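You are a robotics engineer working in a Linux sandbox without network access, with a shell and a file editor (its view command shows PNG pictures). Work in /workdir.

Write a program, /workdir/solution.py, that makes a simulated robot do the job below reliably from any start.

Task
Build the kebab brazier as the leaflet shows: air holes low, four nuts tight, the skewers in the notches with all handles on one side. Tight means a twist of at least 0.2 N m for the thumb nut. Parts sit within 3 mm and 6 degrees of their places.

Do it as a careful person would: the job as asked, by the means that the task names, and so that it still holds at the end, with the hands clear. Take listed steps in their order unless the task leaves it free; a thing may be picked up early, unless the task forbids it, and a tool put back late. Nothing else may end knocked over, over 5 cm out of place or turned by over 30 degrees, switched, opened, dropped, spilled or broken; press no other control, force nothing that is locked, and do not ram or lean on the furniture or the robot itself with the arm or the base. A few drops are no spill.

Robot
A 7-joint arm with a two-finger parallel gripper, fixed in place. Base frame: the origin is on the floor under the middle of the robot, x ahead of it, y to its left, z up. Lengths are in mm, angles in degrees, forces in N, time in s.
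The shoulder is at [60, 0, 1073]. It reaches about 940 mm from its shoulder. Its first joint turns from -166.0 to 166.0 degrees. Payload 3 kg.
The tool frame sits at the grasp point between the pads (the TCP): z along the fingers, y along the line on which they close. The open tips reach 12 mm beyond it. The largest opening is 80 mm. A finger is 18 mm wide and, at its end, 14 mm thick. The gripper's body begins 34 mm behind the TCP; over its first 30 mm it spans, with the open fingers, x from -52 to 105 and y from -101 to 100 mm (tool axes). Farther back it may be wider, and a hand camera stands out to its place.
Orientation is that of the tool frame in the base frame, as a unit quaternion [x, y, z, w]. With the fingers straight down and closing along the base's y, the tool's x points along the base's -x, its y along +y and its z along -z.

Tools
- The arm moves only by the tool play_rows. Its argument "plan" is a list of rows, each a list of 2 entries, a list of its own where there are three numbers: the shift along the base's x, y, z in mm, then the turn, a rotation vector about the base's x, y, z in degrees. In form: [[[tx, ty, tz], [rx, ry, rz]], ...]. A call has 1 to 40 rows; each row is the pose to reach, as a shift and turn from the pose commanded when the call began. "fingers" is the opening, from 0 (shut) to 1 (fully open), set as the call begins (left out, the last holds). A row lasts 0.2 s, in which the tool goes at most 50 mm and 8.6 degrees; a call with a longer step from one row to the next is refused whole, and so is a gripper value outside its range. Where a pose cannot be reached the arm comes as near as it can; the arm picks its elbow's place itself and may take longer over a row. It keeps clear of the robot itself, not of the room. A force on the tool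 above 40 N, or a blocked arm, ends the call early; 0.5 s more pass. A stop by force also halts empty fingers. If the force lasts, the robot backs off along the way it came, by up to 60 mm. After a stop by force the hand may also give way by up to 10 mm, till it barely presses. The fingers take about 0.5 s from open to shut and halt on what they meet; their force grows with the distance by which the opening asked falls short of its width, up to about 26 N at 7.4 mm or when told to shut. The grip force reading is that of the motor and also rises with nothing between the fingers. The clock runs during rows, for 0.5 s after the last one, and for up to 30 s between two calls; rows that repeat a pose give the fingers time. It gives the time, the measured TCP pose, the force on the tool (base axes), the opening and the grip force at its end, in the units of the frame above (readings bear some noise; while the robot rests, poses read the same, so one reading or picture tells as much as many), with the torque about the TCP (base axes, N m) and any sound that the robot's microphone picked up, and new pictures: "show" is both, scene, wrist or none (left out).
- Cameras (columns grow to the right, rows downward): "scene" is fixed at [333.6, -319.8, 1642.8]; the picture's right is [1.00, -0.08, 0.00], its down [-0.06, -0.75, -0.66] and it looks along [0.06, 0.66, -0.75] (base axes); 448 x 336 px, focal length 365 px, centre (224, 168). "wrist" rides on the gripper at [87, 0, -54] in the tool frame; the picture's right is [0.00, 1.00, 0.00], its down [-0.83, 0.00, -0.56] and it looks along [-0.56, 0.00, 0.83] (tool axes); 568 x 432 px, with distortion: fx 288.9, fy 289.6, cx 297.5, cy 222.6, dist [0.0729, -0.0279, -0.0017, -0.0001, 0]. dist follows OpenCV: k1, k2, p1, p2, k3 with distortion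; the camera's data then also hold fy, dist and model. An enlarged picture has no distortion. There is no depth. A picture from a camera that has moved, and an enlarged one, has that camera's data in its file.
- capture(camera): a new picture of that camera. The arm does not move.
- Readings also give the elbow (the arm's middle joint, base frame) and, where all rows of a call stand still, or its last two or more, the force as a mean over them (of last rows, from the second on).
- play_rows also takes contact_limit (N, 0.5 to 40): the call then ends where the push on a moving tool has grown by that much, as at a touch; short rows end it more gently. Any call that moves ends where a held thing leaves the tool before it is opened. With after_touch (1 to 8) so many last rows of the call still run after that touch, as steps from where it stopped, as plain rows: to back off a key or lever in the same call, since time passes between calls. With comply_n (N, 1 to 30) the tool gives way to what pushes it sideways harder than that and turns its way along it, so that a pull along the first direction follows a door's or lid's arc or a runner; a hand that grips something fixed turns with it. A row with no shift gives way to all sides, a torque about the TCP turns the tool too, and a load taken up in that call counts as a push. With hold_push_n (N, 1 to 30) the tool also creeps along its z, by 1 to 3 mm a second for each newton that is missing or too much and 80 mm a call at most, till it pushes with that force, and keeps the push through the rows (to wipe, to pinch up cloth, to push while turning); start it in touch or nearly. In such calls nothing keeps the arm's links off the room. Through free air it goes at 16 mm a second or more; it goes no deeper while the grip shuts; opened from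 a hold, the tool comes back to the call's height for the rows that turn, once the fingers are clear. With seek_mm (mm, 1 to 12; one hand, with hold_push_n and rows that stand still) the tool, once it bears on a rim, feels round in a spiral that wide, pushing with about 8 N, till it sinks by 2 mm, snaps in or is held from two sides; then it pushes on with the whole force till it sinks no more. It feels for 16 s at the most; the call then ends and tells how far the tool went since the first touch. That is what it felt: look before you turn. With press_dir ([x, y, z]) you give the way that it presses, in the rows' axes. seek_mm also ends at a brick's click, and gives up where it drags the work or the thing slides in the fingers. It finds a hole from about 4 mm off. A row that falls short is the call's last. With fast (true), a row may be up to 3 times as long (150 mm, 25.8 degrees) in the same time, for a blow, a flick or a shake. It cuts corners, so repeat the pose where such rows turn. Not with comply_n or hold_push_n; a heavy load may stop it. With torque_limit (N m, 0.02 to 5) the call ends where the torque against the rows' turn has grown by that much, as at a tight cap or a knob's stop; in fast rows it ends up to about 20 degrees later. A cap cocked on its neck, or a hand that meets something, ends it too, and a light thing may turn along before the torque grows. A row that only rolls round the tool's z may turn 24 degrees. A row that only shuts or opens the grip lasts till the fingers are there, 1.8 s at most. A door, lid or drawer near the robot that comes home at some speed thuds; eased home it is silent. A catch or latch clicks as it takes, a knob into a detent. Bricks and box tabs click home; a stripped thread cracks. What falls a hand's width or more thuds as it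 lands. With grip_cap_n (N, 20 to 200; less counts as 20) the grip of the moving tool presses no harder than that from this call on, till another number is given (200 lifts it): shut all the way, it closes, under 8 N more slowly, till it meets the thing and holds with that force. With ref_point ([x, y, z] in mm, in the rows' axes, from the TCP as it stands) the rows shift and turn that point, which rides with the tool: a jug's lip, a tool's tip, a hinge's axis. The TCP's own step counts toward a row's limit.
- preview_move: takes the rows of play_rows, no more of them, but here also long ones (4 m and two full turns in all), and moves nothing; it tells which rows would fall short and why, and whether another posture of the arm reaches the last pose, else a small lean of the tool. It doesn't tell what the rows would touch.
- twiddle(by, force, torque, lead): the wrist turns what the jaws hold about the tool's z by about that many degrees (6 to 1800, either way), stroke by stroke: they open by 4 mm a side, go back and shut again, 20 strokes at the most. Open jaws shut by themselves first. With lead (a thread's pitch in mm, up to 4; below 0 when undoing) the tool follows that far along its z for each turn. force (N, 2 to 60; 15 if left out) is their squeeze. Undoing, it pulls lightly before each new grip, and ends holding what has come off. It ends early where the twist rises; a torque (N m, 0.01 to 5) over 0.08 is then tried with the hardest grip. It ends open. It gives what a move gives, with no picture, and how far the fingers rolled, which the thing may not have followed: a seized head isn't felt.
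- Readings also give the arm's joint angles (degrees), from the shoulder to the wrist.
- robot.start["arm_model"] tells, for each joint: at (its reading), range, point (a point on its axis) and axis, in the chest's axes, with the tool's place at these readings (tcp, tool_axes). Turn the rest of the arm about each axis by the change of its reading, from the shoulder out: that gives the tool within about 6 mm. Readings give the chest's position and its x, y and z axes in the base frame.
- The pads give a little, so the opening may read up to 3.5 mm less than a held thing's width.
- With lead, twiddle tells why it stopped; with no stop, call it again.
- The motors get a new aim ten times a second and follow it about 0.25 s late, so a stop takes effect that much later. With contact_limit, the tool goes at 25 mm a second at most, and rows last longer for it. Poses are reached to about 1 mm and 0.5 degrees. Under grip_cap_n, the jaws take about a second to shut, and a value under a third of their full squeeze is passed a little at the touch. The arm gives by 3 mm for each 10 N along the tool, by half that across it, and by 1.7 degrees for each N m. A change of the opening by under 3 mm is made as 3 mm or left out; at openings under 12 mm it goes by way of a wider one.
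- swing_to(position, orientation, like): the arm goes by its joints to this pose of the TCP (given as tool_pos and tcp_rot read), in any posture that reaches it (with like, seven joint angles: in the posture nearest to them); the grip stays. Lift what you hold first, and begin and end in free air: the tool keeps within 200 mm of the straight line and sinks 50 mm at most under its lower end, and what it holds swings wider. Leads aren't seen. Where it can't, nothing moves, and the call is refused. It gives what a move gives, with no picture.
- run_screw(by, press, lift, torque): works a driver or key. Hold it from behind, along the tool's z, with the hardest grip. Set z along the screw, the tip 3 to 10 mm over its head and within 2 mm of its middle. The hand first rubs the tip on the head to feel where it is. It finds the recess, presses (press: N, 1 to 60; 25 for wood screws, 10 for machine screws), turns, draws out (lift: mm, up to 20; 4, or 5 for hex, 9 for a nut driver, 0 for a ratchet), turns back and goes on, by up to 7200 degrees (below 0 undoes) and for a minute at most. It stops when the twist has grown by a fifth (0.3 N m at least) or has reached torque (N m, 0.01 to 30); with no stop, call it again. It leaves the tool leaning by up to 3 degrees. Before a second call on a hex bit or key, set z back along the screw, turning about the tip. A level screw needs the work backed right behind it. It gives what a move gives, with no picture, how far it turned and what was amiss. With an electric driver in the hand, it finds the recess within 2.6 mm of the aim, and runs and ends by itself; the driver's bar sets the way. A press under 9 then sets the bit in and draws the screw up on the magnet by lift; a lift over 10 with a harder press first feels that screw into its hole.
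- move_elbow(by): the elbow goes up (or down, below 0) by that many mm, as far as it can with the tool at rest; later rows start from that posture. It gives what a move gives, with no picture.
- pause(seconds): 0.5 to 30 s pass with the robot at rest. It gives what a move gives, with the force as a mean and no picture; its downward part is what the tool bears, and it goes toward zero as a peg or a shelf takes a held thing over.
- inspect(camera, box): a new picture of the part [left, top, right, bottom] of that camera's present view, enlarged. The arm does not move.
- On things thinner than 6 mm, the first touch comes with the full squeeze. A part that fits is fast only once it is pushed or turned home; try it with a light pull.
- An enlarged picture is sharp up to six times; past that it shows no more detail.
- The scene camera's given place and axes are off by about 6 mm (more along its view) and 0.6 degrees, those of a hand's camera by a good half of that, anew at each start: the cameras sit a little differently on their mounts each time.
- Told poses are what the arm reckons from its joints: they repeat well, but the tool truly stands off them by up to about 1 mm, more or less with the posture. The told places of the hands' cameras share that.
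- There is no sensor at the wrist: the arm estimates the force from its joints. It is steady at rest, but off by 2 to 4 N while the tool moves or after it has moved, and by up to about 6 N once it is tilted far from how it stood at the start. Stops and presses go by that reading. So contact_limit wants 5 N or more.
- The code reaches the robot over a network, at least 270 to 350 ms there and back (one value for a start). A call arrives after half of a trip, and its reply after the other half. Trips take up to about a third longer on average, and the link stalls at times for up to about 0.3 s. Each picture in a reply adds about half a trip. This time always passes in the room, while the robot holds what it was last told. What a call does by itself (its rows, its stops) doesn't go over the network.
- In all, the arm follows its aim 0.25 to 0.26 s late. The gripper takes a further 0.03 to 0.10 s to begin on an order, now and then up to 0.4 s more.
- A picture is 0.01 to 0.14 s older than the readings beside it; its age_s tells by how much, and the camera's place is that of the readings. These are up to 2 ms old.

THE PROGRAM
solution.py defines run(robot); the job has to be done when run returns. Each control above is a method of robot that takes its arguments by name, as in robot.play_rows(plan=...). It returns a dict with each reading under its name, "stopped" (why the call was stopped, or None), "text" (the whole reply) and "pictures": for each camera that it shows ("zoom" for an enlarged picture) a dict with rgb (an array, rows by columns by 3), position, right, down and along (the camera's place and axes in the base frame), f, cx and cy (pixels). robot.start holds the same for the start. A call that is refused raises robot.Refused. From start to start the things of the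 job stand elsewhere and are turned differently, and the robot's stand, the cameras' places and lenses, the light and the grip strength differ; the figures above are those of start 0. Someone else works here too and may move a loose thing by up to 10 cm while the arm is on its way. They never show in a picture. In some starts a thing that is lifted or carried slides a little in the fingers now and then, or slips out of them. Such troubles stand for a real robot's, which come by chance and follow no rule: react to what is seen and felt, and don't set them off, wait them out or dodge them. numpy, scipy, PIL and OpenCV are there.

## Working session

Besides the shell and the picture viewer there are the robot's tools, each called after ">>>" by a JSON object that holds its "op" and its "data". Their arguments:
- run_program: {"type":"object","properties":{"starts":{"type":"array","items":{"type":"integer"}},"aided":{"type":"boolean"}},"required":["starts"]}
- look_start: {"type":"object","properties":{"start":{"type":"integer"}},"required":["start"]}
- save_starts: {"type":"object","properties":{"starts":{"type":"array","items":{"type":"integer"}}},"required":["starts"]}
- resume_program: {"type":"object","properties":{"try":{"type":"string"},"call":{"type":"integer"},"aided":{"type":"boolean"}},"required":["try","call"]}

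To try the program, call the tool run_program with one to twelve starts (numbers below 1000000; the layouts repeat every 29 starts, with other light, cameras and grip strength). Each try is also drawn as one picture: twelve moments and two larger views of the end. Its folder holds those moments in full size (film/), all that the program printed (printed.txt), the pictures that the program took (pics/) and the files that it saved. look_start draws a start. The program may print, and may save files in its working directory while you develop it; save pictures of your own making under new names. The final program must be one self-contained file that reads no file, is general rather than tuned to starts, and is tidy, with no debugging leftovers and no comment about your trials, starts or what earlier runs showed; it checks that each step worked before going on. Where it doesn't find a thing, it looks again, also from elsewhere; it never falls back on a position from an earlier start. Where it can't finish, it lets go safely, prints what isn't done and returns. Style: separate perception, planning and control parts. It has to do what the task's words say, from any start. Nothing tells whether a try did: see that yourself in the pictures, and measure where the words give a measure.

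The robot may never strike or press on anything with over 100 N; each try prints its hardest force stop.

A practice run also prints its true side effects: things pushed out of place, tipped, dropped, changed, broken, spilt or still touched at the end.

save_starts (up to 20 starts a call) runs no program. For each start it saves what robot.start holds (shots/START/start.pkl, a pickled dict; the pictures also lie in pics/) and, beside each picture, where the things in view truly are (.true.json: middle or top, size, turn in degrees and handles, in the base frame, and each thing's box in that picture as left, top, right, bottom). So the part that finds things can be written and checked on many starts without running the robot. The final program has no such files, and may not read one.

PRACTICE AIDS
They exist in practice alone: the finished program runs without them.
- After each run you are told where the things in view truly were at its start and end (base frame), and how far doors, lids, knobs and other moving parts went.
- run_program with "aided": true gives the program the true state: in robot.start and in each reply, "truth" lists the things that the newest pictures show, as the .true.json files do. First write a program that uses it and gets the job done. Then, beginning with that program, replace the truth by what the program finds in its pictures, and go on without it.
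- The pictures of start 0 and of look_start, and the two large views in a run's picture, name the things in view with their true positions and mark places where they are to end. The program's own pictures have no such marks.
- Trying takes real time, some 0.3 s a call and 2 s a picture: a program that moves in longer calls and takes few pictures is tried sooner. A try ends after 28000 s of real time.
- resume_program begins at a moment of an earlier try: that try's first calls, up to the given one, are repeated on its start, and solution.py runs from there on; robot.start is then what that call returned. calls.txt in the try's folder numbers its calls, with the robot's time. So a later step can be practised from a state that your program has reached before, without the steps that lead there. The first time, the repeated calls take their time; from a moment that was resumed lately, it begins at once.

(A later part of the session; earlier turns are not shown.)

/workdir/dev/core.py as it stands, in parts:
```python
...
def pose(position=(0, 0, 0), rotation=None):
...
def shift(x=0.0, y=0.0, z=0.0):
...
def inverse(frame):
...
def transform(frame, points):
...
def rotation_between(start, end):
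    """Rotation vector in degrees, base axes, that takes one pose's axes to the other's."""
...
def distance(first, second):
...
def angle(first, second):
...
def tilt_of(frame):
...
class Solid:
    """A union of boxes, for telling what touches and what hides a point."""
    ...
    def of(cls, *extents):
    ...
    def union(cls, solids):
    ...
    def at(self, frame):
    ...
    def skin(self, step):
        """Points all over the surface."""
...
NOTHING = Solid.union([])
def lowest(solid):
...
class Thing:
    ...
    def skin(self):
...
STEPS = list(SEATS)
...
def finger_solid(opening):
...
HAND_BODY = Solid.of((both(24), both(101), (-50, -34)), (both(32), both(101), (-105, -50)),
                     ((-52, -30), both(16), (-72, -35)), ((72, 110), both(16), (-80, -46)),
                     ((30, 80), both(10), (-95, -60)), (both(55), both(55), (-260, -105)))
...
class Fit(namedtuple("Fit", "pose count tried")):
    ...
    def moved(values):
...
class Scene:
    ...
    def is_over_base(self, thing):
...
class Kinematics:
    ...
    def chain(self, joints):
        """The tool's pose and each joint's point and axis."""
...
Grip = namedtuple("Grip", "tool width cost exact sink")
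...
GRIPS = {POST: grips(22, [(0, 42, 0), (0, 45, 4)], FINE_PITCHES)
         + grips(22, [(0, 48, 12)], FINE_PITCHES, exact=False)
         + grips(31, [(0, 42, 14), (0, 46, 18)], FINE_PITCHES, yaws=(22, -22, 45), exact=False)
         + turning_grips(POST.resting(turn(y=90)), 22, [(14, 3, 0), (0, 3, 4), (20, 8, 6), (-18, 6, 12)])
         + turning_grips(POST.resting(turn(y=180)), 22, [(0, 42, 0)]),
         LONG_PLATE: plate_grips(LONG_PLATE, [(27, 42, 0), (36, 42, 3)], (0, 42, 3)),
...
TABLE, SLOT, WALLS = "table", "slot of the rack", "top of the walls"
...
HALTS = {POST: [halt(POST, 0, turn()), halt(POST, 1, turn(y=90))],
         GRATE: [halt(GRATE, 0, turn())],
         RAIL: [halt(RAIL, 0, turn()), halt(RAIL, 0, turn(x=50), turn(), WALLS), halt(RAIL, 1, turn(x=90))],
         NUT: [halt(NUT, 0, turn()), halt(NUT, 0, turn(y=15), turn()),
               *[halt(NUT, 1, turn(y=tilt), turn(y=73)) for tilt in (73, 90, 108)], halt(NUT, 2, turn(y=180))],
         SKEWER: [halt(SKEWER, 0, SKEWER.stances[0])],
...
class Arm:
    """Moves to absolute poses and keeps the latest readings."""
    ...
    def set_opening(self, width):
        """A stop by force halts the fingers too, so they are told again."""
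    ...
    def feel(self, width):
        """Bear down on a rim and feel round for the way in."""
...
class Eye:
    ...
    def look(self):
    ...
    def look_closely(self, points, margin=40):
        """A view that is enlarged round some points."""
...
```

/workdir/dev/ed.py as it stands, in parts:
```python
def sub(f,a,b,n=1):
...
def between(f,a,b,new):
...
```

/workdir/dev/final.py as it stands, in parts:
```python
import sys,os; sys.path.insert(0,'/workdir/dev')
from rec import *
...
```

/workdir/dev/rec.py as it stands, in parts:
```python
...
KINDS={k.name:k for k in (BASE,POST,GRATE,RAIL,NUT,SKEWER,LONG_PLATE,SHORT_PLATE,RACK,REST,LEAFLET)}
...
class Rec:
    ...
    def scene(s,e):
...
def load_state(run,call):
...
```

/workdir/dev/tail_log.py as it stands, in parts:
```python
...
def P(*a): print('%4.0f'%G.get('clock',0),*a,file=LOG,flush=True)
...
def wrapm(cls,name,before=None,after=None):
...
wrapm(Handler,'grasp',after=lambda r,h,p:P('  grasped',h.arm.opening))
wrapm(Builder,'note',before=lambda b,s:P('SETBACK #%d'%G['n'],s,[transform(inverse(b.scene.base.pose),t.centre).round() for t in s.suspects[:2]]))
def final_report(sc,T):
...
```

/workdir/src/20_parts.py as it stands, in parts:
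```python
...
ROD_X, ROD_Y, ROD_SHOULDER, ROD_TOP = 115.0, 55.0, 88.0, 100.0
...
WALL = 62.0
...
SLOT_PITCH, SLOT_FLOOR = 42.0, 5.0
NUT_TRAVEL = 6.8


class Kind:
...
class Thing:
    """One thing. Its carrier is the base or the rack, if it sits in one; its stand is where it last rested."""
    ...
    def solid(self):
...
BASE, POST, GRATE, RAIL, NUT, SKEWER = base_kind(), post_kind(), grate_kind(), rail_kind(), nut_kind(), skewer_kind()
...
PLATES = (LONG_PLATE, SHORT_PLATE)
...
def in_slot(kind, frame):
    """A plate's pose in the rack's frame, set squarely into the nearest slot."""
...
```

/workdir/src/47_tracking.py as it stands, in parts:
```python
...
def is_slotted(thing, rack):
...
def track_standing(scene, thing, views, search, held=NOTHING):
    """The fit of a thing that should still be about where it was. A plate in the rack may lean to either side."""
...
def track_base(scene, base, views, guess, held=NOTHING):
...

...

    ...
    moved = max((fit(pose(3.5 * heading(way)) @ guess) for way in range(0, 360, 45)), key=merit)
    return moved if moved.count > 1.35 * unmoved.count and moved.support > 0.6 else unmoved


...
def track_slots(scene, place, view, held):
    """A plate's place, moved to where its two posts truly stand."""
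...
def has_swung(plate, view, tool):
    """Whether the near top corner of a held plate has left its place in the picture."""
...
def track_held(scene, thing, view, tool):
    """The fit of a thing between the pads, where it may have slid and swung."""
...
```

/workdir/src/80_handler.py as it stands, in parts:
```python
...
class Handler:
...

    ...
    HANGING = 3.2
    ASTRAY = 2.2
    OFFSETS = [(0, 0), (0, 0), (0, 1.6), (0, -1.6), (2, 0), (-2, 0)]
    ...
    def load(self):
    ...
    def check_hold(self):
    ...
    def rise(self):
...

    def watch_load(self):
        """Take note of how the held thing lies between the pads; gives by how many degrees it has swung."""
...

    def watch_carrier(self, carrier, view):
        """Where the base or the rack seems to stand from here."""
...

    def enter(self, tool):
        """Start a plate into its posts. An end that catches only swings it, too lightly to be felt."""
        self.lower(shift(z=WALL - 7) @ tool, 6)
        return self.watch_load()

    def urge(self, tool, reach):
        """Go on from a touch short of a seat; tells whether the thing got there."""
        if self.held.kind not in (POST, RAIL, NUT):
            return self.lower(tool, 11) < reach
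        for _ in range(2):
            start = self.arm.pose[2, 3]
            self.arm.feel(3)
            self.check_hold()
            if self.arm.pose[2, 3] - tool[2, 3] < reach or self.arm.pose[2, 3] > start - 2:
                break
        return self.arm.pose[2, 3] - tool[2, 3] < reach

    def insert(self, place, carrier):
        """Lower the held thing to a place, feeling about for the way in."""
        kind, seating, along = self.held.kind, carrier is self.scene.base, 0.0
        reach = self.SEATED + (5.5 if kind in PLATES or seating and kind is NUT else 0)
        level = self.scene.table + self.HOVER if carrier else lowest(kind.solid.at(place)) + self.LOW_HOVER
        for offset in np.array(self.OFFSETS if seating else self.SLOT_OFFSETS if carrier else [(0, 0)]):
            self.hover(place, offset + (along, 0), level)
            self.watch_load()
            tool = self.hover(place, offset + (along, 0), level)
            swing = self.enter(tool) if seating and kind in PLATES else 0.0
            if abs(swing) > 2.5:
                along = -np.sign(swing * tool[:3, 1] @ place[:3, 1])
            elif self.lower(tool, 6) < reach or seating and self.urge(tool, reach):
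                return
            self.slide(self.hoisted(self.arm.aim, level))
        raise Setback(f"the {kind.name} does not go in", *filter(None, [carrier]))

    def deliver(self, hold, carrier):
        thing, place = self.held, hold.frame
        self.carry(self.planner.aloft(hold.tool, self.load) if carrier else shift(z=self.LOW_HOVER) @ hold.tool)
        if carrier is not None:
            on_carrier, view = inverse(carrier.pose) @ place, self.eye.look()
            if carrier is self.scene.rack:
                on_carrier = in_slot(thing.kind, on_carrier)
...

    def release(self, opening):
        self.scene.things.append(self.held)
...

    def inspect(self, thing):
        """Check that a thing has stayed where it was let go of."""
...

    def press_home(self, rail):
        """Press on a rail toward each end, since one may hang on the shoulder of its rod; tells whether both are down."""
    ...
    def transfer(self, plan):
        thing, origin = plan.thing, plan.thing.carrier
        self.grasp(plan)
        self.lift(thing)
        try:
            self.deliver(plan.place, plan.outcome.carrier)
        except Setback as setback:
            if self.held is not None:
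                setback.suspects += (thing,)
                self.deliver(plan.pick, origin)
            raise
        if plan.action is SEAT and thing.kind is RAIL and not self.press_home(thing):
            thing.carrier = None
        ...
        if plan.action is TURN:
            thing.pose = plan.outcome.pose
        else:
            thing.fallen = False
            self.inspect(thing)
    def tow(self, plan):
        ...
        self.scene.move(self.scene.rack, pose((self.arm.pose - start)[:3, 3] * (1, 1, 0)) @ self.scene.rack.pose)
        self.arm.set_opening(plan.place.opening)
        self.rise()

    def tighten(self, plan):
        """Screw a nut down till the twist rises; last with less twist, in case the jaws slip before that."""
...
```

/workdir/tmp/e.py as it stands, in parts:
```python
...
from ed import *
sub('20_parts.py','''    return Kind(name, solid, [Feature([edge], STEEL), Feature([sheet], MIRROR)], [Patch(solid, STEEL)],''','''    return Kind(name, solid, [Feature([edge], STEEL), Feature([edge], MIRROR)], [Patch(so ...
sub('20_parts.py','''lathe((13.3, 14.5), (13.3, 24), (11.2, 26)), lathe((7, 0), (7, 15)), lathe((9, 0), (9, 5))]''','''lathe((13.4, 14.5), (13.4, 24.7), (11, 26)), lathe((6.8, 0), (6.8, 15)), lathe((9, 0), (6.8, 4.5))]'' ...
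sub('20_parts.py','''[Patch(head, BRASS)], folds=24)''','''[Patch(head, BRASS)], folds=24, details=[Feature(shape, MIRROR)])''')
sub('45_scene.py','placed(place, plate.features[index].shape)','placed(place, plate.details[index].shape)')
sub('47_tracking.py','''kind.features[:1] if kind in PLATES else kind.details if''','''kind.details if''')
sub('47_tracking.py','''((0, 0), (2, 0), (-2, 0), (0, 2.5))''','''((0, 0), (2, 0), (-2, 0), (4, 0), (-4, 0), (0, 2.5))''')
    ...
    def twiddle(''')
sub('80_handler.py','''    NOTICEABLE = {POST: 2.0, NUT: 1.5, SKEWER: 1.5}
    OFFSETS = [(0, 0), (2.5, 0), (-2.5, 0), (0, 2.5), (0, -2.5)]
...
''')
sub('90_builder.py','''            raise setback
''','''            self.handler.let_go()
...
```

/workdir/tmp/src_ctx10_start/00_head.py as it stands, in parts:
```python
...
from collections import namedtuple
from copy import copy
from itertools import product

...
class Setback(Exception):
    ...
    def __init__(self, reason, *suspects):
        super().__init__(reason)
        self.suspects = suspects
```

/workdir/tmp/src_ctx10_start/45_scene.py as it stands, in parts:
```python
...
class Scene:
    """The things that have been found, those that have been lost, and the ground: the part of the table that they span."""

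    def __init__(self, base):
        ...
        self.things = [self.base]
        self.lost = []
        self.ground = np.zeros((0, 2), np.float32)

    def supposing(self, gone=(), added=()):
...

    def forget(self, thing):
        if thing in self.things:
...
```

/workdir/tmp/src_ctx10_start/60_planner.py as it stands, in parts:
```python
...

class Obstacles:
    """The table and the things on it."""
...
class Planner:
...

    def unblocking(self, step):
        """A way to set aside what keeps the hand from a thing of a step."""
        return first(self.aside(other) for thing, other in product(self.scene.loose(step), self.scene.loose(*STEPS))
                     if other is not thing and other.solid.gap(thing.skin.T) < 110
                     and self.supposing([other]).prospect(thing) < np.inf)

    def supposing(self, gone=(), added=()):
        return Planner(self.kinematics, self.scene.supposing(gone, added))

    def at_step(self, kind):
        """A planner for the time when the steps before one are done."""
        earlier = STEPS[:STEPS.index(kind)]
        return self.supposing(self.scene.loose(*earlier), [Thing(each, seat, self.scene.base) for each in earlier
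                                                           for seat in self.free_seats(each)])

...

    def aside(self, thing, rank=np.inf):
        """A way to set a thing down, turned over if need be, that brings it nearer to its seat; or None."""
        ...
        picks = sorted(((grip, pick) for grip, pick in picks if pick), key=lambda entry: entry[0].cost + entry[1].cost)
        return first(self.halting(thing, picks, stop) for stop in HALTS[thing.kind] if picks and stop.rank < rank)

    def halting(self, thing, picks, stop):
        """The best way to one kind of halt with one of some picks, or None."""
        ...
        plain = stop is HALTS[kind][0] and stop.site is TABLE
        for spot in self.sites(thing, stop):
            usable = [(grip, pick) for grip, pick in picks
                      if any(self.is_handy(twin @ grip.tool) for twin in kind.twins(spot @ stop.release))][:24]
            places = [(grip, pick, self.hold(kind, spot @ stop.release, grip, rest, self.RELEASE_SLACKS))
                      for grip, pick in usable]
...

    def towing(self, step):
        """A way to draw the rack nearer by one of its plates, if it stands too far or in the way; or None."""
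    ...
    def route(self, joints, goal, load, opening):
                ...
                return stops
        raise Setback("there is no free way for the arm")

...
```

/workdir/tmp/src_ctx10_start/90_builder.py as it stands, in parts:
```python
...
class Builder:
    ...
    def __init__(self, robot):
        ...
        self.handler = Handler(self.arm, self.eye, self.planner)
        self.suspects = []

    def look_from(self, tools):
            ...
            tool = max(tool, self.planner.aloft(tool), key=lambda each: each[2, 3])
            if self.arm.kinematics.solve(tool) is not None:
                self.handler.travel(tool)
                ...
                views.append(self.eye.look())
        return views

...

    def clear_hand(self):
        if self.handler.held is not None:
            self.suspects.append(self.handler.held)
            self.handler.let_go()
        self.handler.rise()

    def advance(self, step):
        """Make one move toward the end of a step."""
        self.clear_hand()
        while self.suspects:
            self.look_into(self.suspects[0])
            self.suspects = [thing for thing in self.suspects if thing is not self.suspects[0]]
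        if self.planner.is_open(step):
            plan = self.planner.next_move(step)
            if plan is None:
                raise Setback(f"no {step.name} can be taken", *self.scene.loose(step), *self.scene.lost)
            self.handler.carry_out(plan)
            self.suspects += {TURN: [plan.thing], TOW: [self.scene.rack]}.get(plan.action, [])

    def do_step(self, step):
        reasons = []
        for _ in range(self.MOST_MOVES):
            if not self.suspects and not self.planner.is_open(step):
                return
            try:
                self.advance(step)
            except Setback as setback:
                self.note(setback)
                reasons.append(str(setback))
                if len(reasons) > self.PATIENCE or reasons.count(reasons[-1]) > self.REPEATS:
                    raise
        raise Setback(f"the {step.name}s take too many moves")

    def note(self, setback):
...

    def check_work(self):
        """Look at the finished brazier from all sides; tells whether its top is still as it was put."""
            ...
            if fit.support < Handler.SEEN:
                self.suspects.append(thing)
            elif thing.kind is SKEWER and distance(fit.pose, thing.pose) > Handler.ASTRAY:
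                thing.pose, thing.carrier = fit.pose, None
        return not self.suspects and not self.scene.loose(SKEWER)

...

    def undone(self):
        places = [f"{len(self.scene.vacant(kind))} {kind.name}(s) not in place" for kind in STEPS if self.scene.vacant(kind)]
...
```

```bash
cd /workdir && cat > tmp/ed1.py <<'EOF'
import sys; sys.path.insert(0,'/workdir/dev')
from ed import *
sub('47_tracking.py',' and moved.support > 0.6 else unmoved',' else unmoved')
between('80_handler.py','    def watch_load(self)','    def watch_carrier','''    def view_load(self):
        kind, corners = self.held.kind, np.vstack(self.load.corners())
        if kind in (GRATE, RAIL) or self.arm.opening > 40:
            return self.eye.look()
        return self.eye.look_closely(transform(self.arm.pose, corners[corners[:, 0] > -15] if kind in PLATES else corners))

    def watch_load(self):
        """Take note of how the held thing lies between the pads; gives by how many degrees it has swung."""
        if self.held.kind is SKEWER:
            return 0.0
        fit = track_held(self.scene, self.held, self.view_load(), self.arm.pose)
        if fit.support < 0.55 or fit.count < 15:
            return 0.0
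        before, self.in_hand = self.in_hand, inverse(self.arm.pose) @ fit.pose
        self.check_hold()
        return rotation_between(before, self.in_hand)[1]

''')
between('80_handler.py','    def enter(self','    def release(self','''    def enter(self, tool):
        """Start a plate into its posts; tells whether it went. An end that catches only swings it, too lightly to be felt."""
        inside = shift(z=WALL - 7) @ tool
        if self.lower(inside, 6) > 0 and self.lower(inside, 11) > 2:
            return False
        return not has_swung(self.held, self.view_load(), self.arm.pose)

    def urge(self, tool, reach):
        """Go on from a touch short of a seat, feeling about on a rod's tip; tells whether the thing got there."""
        for _ in range(3):
            start = self.arm.pose[2, 3]
            if self.held.kind in (POST, RAIL, NUT) and self.held.pose[2, 3] > self.scene.table + ROD_SHOULDER - 4:
                self.arm.feel(3)
                self.check_hold()
            else:
                self.lower(tool, 11)
            if self.arm.pose[2, 3] - tool[2, 3] < reach or self.arm.pose[2, 3] > start - 2:
                break
        return self.arm.pose[2, 3] - tool[2, 3] < reach

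    def insert(self, place, carrier):
        """Lower the held thing to a place, trying round it for the way in."""
        kind, seating, along = self.held.kind, carrier is self.scene.base, 0.0
        reach = self.SEATED + (5.5 if kind in PLATES or seating and kind is NUT else 0)
        level = self.scene.table + self.HOVER if carrier else lowest(kind.solid.at(place)) + self.LOW_HOVER
        for attempt, offset in enumerate(np.array(self.OFFSETS if seating else self.SLOT_OFFSETS if carrier else [(0, 0)])):
            tool = self.hover(place, offset + (along, 0), level)
            swing = self.watch_load()
            if attempt and seating and kind in PLATES and abs(swing) > 2.5:
                along = -np.sign(swing * tool[:3, 1] @ place[:3, 1])
            tool = self.hover(place, offset + (along, 0), level)
            if not (seating and kind in PLATES) or self.enter(tool):
                if self.lower(tool, 6) < reach or seating and self.urge(tool, reach):
                    return
            self.slide(self.hoisted(self.arm.aim, level))
        raise Setback(f"the {kind.name} does not go in", *filter(None, [carrier]))

    def deliver(self, hold, carrier):
        thing, place = self.held, hold.frame
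        self.carry(self.planner.aloft(hold.tool, self.load) if carrier else shift(z=self.LOW_HOVER) @ hold.tool)
        if carrier is not None:
            on_carrier, view = inverse(carrier.pose) @ place, self.eye.look()
            place = self.watch_carrier(carrier, view) @ on_carrier
            if thing.kind in PLATES and carrier is self.scene.base:
                place = track_slots(self.scene, place, view, self.load.at(self.arm.pose))
        self.insert(place, carrier)
        self.release(hold.opening)
        thing.pose = pose(thing.pose[:3, 3], place[:3, :3]) if thing.kind is NUT else place
        thing.carrier = carrier

''')
between('80_handler.py','    def inspect(self','    def press_home','''    def put_down(self):
        """Be rid of the held thing: where it came from, else wherever there is room."""
        self.rise()
        self.watch_load()
        for hold, carrier in islice(self.planner.refuges(self.held, inverse(self.in_hand)), 3):
            try:
                self.deliver(hold, carrier)
                return
            except Setback:
                if self.held is None:
                    raise
        self.let_go()

    def inspect(self, thing):
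        """Check that a thing has stayed where it was let go of. If one on a rod has not, the base has moved."""
        search = 6 if thing.kind is SKEWER or thing.carrier is self.scene.rack else 4
        fit = track_standing(self.scene, thing, [self.eye.look()], search)
        if fit.support < self.SEEN:
            raise Setback(f"the {thing.kind.name} did not stay in place", thing)
        if thing.carrier is not self.scene.base:
            thing.pose = fit.pose
        elif distance(fit.pose, thing.pose) > self.ASTRAY:
            self.scene.doubt(self.scene.base)
            if thing.kind in (GRATE, SKEWER):
                thing.pose, thing.carrier = fit.pose, None
                raise Setback(f"the {thing.kind.name} lies off its place")

''')
sub('80_handler.py','''        thing, origin = plan.thing, plan.thing.carrier
        self.grasp(plan)
        self.lift(thing)
        try:
            self.deliver(plan.place, plan.outcome.carrier)
        except Setback as setback:
            if self.held is not None:
                setback.suspects += (thing,)
                self.deliver(plan.pick, origin)
            raise
''','''        thing = plan.thing
        self.grasp(plan)
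        self.lift(thing)
        self.deliver(plan.place, plan.outcome.carrier)
''')
sub('80_handler.py','''            thing.pose = plan.outcome.pose
''','''            thing.pose = plan.outcome.pose
            self.scene.doubt(thing)
''')
sub('80_handler.py','''        self.arm.set_opening(plan.place.opening)
        self.rise()

    def tighten''','''        self.scene.doubt(self.scene.rack)
        self.arm.set_opening(plan.place.opening)
        self.rise()

    def tighten''')
sub('80_handler.py','ASTRAY = 2.2','ASTRAY = 2.5')
sub('00_head.py','import product','import islice, product')
sub('45_scene.py','''        self.lost = []
''','''        self.lost = []
        self.doubtful = []
''')
sub('45_scene.py','''"""The things that have been found, those that have been lost, and the ground: the part of the table that they span."""''',
'''"""The things that have been found, those that are lost or need another look, and the ground: the table that they span."""''')
sub('45_scene.py','''    def forget(self, thing):''','''    def doubt(self, *things):
        self.doubtful += [thing for thing in things if thing not in self.doubtful]

    def forget(self, thing):''')
between('90_builder.py','    def clear_hand','    def check_work','''    def clear_hand(self):
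        if self.handler.held is not None:
            self.scene.doubt(self.handler.held)
            self.handler.put_down()
        self.handler.rise()

    def advance(self, step):
        """Make one move toward the end of a step."""
        self.clear_hand()
        while self.scene.doubtful:
            self.look_into(self.scene.doubtful[0])
            del self.scene.doubtful[0]
        if self.planner.is_open(step):
            plan = self.planner.next_move(step)
            if plan is None:
                raise Setback(f"no {step.name} can be taken", *self.scene.loose(step), *self.scene.lost)
            self.handler.carry_out(plan)

    def do_step(self, step):
        reasons = []
        for _ in range(self.MOST_MOVES):
            if not self.scene.doubtful and not self.planner.is_open(step):
                return
            try:
                self.advance(step)
            except Setback as setback:
                self.scene.doubt(*setback.suspects)
                reasons.append(str(setback))
                if len(reasons) > self.PATIENCE or reasons.count(reasons[-1]) > self.REPEATS:
                    raise
        raise Setback(f"the {step.name}s take too many moves")

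''')
sub('90_builder.py','''        self.suspects = []
''','')
sub('90_builder.py','self.suspects.append(thing)','self.scene.doubt(thing)')
sub('90_builder.py','not self.suspects and not self.scene.loose','not self.scene.doubtful and not self.scene.loose')
sub('90_builder.py','> Handler.ASTRAY:','> TOLERANCE:')
sub('20_parts.py','NUT_TRAVEL = 6.8\n','NUT_TRAVEL = 6.8\nTOLERANCE = 3.0\n')
sub('60_planner.py','''    def towing(self, step):''','''    def refuges(self, thing, tool):
        """Where a thing can be set down that is held with the tool at a pose on it, and the carrier there."""
        kind, rack, grip, obstacles = thing.kind, self.scene.rack, Grip(tool, 0, 0, False, 0.0), Obstacles(self.scene)
        grip = min(GRIPS[kind], key=lambda each: distance(each.tool, tool) + angle(each.tool, tool))._replace(tool=tool)
        slotted = is_slotted(Thing(kind, thing.stand), rack)
        home = (rack.pose @ in_slot(kind, inverse(rack.pose) @ thing.stand), SLOT) if slotted else (thing.stand, TABLE)
        others = ((spot @ stop.release, stop.site) for stop in HALTS[kind] for spot in self.sites(thing, stop))
        for frame, site in chain([home], others):
            leans = self.LEANS[:5] if site is SLOT else (0,)
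            hold = self.hold(kind, frame, grip, obstacles, self.RELEASE_SLACKS, leans)
            if hold is not None:
                yield hold, rack if site is SLOT else None

    def towing(self, step):''')
sub('60_planner.py','kind, rack, grip, obstacles = thing.kind, self.scene.rack, Grip(tool, 0, 0, False, 0.0), Obstacles(self.scene)','kind, rack, obstacles = thing.kind, self.scene.rack, Obstacles(self.scene)')
sub('00_head.py','import islice, product','import chain, islice, product')
sub('/workdir/dev/tail_log.py',"""wrapm(Builder,'note',before=lambda b,s:P('SETBACK #%d'%G['n'],s,[transform(inverse(b.scene.base.pose),t.centre).round() for t in s.suspects[:2]]))""",
"""_adv=Builder.advance
def _advance(b,step):
    try: _adv(b,step)
    except Setback as s:
        P('SETBACK #%d'%G['n'],s,[transform(inverse(b.scene.base.pose),t.centre).round() for t in s.suspects[:2]]); raise
Builder.advance=_advance
wrapm(Handler,'put_down',before=lambda h:P('PUTDOWN #%d'%G['n'],h.held.kind.name))
wrapm(Handler,'let_go',before=lambda h:P('LETGO #%d'%G['n'],h.held.kind.name))
wrapm(None,'has_swung',after=lambda r,*a:r and P('  swung'))""")
EOF
python3 tmp/ed1.py && cat dev/tail_resume.py dev/tail_edge.py
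```

```text
import glob,os
def restore(robot,run_dir,call):
    st=pickle.load(open(f'/workdir/runs/{run_dir}/state{call}.pkl','rb')); start=pickle.load(open(f'/workdir/runs/{run_dir}/rec.pkl','rb'))['start']
    robot.start=dict(start,**robot.start); robot.n=G['n']=call
    robot.start['arm_model']=start['arm_model']; robot.start['pictures']=start['pictures']
    KINDS={k.name:k for k in (BASE,POST,GRATE,RAIL,NUT,SKEWER,LONG_PLATE,SHORT_PLATE,RACK,REST,LEAFLET)}
    def survey(self):
        rows=st['things']+st.get('lost',[]); th=[Thing(KINDS[k],p) for k,p,c in rows]; sc=Scene(th[0].pose); sc.things=th[:len(st['things'])]; sc.lost=th[len(st['things']):]; sc.base=th[0]; sc.ground=st['ground']; sc.table=st['table']
        for t,(k,p,c) in zip(th,rows): t.carrier=c and [u for u in th if u.kind.name==c][0]
        for t,extra in zip(th,st.get('extra',[])): t.__dict__.update(extra)
        self.eye.correction,self.eye.balance,self.eye.mount=st['corr'],st['bal'],st['mount']
        return sc
    Surveyor.survey=survey
    if 'suspect' in st:
        init=Builder.__init__
        def init2(self,robot):
            init(self,robot); k,p,f,j=st['suspect']; t=self.scene.things[j] if j is not None else Thing(KINDS[k],p); t.fallen=f; self.suspects.append(t)
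        Builder.__init__=init2
logged_run=plain_run
def plain_run(robot):
    restore(robot,*RESUME); logged_run(robot)
def lay(self,kind):
    h=self.handler; t=self.scene.loose(kind)[0]; plan=self.planner.at_step(kind).direct(t)
    spot=next(self.planner.berths(t,kind.resting(turn(x=90))))
    h.grasp(plan); h.lift(t)
    tool=min((tw@inverse(h.in_hand) for tw in kind.twins(spot@shift(0,30,3)@turn(x=18))),key=lambda x:self.planner.strain(x) if self.planner.strain(x) is not None else 99)
    tool=max((spot@turn(z=y)@shift(0,30,3)@turn(x=18)@inverse(h.in_hand) for y in (0,180)),key=lambda x:self.planner.strain(x) is not None)
    h.travel(self.planner.aloft(tool,h.load)); h.slide(tool); h.release(80); h.rise(); t.fallen=True
    self.look_into(t); return t
def old(self):
    h=self.handler; a=self.arm; kind=SHORT_PLATE; t=lay(self,kind); flat=kind.resting(turn(x=90))
    for pitch,mode in [(0,'push'),(20,'push'),(45,'push'),(0,'plain'),(20,'plain'),(45,'plain'),(0,'cap')]:
        c=t.centre; t.pose=min((level_pose(c[0],c[1],self.scene.table,yaw_of(t.pose))@kind.resting(turn(x=s)) for s in (90,-90)),key=lambda f:angle(f,t.pose))
        G_=[g._replace(tool=inverse(flat)@g.tool,sink=2.5) for g in grips(60,[(0,0.7,0)],[pitch],yaws=(0,180),exact=False)]
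        picks=[(g,self.planner.pick(t,g,Obstacles(self.scene))) for g in G_]; picks=[p for p in picks if p[1]]
        if not picks: P('no pick',pitch); continue
        g,pick=min(picks,key=lambda p:p[1].cost); plan=Plan(TURN,t,g,pick,pick,t,0)
        try:
            tool=h.reach(plan); tip=lambda:round(lowest(finger_solid(60).at(a.pose))-740,2)
            P('TRY',pitch,mode,'tips',tip(),bool(a.stopped),np.array(G['rep']['wrist_force']))
            if mode=='high': a.slide(shift(z=1.2)@a.aim)
            if mode=='push':
                a.play([a.aim]*3,hold_push_n=6,press_dir=[0,0,-1]); a.aim=a.pose.copy(); P('  pushed',tip(),np.array(G['rep']['wrist_force']))
                a.play([a.aim]*6,opening=0,hold_push_n=6,press_dir=[0,0,-1]); a.aim=a.pose.copy()
            elif mode=='cap': a.play([a.aim]*8,opening=0,grip_cap_n=20)
            else: a.set_opening(0)
            P('  shut',a.opening,tip(),np.array(G['rep']['wrist_force'])); z=a.aim.copy()
            a.slide(shift(z=25)@a.aim,40); P('  up',a.opening); self.eye.look()
            if a.opening>50: a.slide(shift(z=1)@z,30,contact_limit=6); a.set_opening(78)
            h.rise()
        except Setback as s: P('SETBACK',s); h.rise()
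        t.stand=t.pose; self.look_into(t)
def build(self):
    for kind in (SHORT_PLATE,LONG_PLATE):
        t=lay(self,kind)
        for _ in range(6):
            plan=self.planner.aside(t) if t.fallen else None
            if plan is None: P('NO PLAN' if t.fallen else 'DONE'); break
            try: self.handler.carry_out(plan)
            except Setback as s: self.note(s); self.clear_hand()
            self.look_into(t); self.suspects=[]
            if t.carrier is self.scene.rack and tilt_of(t.pose)<12: t.fallen=False
Builder.build=build
```

```bash
cd /workdir && cat > tmp/ed1.py <<'EOF'
import sys; sys.path.insert(0,'/workdir/dev')
from ed import *
sub('00_head.py','''        self.suspects = suspects''','''        self.suspects = suspects


class NoWay(Setback):
    """The arm cannot get to a pose through free air."""''')
sub('00_head.py','from copy import copy','from contextlib import suppress\nfrom copy import copy')
sub('60_planner.py','raise Setback("there is no free way','raise NoWay("there is no free way')
between('90_builder.py','            if self.arm.kinematics.solve(tool) is not None:','        return views','''            with suppress(NoWay):
                self.handler.travel(tool)
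                if self.arm.opening < Arm.FULL_OPENING - 2:
                    self.arm.set_opening(Arm.FULL_OPENING)
                views.append(self.eye.look())
''')
between('90_builder.py','        try:\n            self.clear_hand()','    def undone','''        with suppress(Setback):
            self.clear_hand()
        with suppress(Setback):
            if self.handler.held is not None:
                self.handler.let_go()
            self.handler.rise()

''')
sub('80_handler.py','''            except Setback:
                if self.held is None:
                    raise
''','''            except Setback as setback:
                self.scene.doubt(*setback.suspects)
                if self.held is None:
                    raise
''')
between('60_planner.py','        slotted = is_slotted(Thing(kind, thing.stand), rack)','            leans = self.LEANS[:5]','''        was = Thing(kind, thing.stand)
        if is_slotted(was, rack):
            homes = [(rack.pose @ in_slot(kind, inverse(rack.pose) @ was.pose), SLOT)]
        else:
            homes = [] if self.scene.is_over_base(was) else [(was.pose, TABLE)]
        halts = ((spot @ stop.release, stop.site) for stop in HALTS[kind] for spot in self.sites(thing, stop))
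        for frame, site in chain(homes, halts):
''')
between('60_planner.py','    def unblocking','    def supposing','''    def unblocking(self, step):
        """A way to set aside what keeps the hand from a thing of a step."""
        for thing in self.scene.loose(step):
            near = [other for other in self.scene.loose(*STEPS) if other is not thing and other.solid.gap(thing.skin.T) < 110]
            for gone in [[other] for other in near] + [near] * (len(near) > 1):
                planner = self.supposing(gone)
                freed = planner.direct(thing) or planner.aside(thing)
                room = swept(freed) if freed else NOTHING
                plan = first(self.aside(other, keep_clear=room) for other in gone if room.gap(other.skin.T) < 6)
                if plan is not None:
                    return plan
        return None

''')
sub('60_planner.py','''class Obstacles:''','''def swept(plan):
    """The room that the hand and the thing take up at the two ends of a plan."""
    load = plan.thing.kind.solid.at(inverse(plan.grip.tool))
    return Solid.union((HAND_BODY + finger_solid(hold.opening) + load).at(backed(hold.tool, length))
                       for hold in (plan.pick, plan.place) for length in (0, APPROACH))


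class Obstacles:''')
sub('60_planner.py','def aside(self, thing, rank=np.inf):','def aside(self, thing, rank=np.inf, keep_clear=NOTHING):')
sub('60_planner.py','first(self.halting(thing, picks, stop) for stop in HALTS[thing.kind] if picks and stop.rank < rank)','first(self.halting(thing, picks, stop, keep_clear) for stop in HALTS[thing.kind] if picks and stop.rank < rank)')
sub('60_planner.py','def halting(self, thing, picks, stop):','def halting(self, thing, picks, stop, keep_clear):')
sub('60_planner.py','''        for spot in self.sites(thing, stop):
            usable =''','''        for spot in self.sites(thing, stop):
            if keep_clear.gap(transform(spot @ stop.rest, kind.skin).T) < 8:
                continue
            usable =''')
sub('/workdir/dev/tail_resume.py','self.suspects.append(t)','self.scene.doubt(t)')
EOF
python3 tmp/ed1.py && python3 dev/build.py dev/tail_log.py dev/tail_notight.py && cat src/50_kinematics.py | sed -n 20,83p && cat > tmp/u1.py <<'EOF'
import sys,time; sys.path.insert(0,'/workdir/dev')
from rec import *
for a in sys.argv[1:]:
    run,n,k=a.split(':'); pl=load_state(run,int(n)); t=time.time(); p=pl.next_move(KINDS[k.replace('_',' ')]); Bi=inverse(pl.scene.rack.pose)
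    print(a,'%.1fs'%(time.time()-t),p and (p.action,p.thing.kind.name,transform(Bi,p.thing.centre).round(),transform(Bi,p.outcome.centre).round(),round(p.cost)))
    print([(t.kind.name,transform(Bi,t.centre).round(),round(tilt_of(t.pose))) for t in pl.scene.loose(*PLATES)])
EOF
python3 tmp/u1.py 040_start71:292:long_plate 040_start71:985:long_plate
```

```text
built 2747 lines
        self.shoulder = self.points[1]
        self.span = np.linalg.norm(self.points[3] - self.points[1]) + np.linalg.norm(self.points[5] - self.points[3])
        wrist = transform(inverse(self.tool), self.points[5])
        self.wrist_back, self.wrist_aside = -wrist[2], np.hypot(wrist[0], wrist[1])

    def chain(self, joints):
        """The tool's pose and each joint's point and axis."""
        frame, points, axes = np.eye(4), [], []
        for point, axis, change in zip(self.points, self.axes, joints - self.rest):
            points.append(frame[:3, :3] @ point + frame[:3, 3])
            axes.append(frame[:3, :3] @ axis)
            link = turn(*(axis * change))
            link[:3, 3] = point - link[:3, :3] @ point
            frame = frame @ link
        return frame @ self.tool, np.array(points), np.array(axes)

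    def forward(self, joints):
        return self.chain(joints)[0]

    def way(self, start, end, step):
        """The tool's poses as the joints go evenly from one posture to another, by at most step degrees."""
        return [self.forward(start + share * (end - start))
                for share in spaced(0, 1, step / max(np.abs(end - start).max(), step))]

    def slack(self, tool):
        """How many mm of the arm's length are to spare at a pose."""
        shoulder = transform(inverse(tool), self.shoulder)
        aside = np.hypot(shoulder[0], shoulder[1]) - self.wrist_aside
        return self.span - self.STRETCH_MARGIN - np.hypot(aside, shoulder[2] + self.wrist_back)

    def azimuth(self, point):
        return bearing(point - self.shoulder)

    def radius(self, point):
        return float(np.linalg.norm((point - self.shoulder)[:2]))

    def leeway(self, joints):
        """How many degrees each joint may still turn."""
        return np.minimum(joints - self.limits[:, 0], self.limits[:, 1] - joints)

    def solve(self, tool):
        """Joint angles for a pose, or None if it is out of reach or too near a joint's end."""
        if self.slack(tool) < 0:
            return None
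        azimuth = self.azimuth(transform(tool, (0, 0, -self.wrist_back)))
        plain = np.array([azimuth, 25.0, 0.0, 105.0, 0.0, 55.0, azimuth - bearing(np.cross(UP, tool[:3, 1])) + 180])
        for swivel in self.SWIVELS:
            joints = self.converge(tool, plain, swivel)
            if joints is None or np.all(self.leeway(joints) > self.JOINT_MARGIN):
                return joints
            plain = plain if swivel else joints
        return None

    def converge(self, tool, joints, swivel):
        for _ in range(40):
            frame, points, axes = self.chain(joints)
            error = np.r_[tool[:3, 3] - frame[:3, 3], 5 * rotation_between(frame, tool), swivel - joints[2]]
            if np.linalg.norm(error) < 0.3:
                middle = self.limits[6].mean()
                return np.r_[joints[:6], middle + wrap(joints[6] - middle)]
            jacobian = np.vstack([np.radians(np.cross(axes, frame[:3, 3] - points)).T, 5 * axes.T, np.eye(7)[2]])
            step = np.linalg.solve(jacobian.T @ jacobian + 0.002 * np.eye(7), jacobian.T @ error)
            joints = joints + step * min(1.0, 25 / np.abs(step).max())
        return None
040_start71:292:long_plate 2.4s None
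[('short plate', array([-64., -42.,  35.]), 1), ('short plate', array([ 63., -42.,  35.]), 1), ('long plate', array([-1.,  3., 21.]), 90)]
040_start71:985:long_plate 0.3s ('turn', 'long plate', array([-1.,  3., 21.]), array([-40.,   0., 113.]), 41)
[('long plate', array([-1.,  3., 21.]), 90), ('short plate', array([-61., -42.,  35.]), 0), ('short plate', array([ 59., -14.,  24.]), 92)]
```

```bash
cd /workdir; ls; wc -l src/*.py; ls runs | tail -30
```

```text
dev
pics
runs
shots
solution.py
src
start0
tmp
    25 src/00_head.py
   191 src/10_geometry.py
    78 src/15_colours.py
   210 src/20_parts.py
   219 src/30_camera.py
    91 src/35_search.py
    74 src/40_calibration.py
   195 src/45_scene.py
   111 src/47_tracking.py
   185 src/48_fallen.py
    83 src/50_kinematics.py
    72 src/55_grips.py
   450 src/60_planner.py
   117 src/70_arm.py
    78 src/75_survey.py
   317 src/80_handler.py
   122 src/90_builder.py
  2618 total
036_start1
037_start31
037_start33
037_start34
037_start35
037_start38
037_start40
038_start33
039_start62
039_start64
039_start67
039_start68
039_start70
039_start71
039_start72
039_start73
039_start74
039_start75
039_start76
039_start77
040_start62
040_start67
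040_start71
040_start73
040_start76
040_start77
040_start87
040_start88
040_start89
040_start90
```

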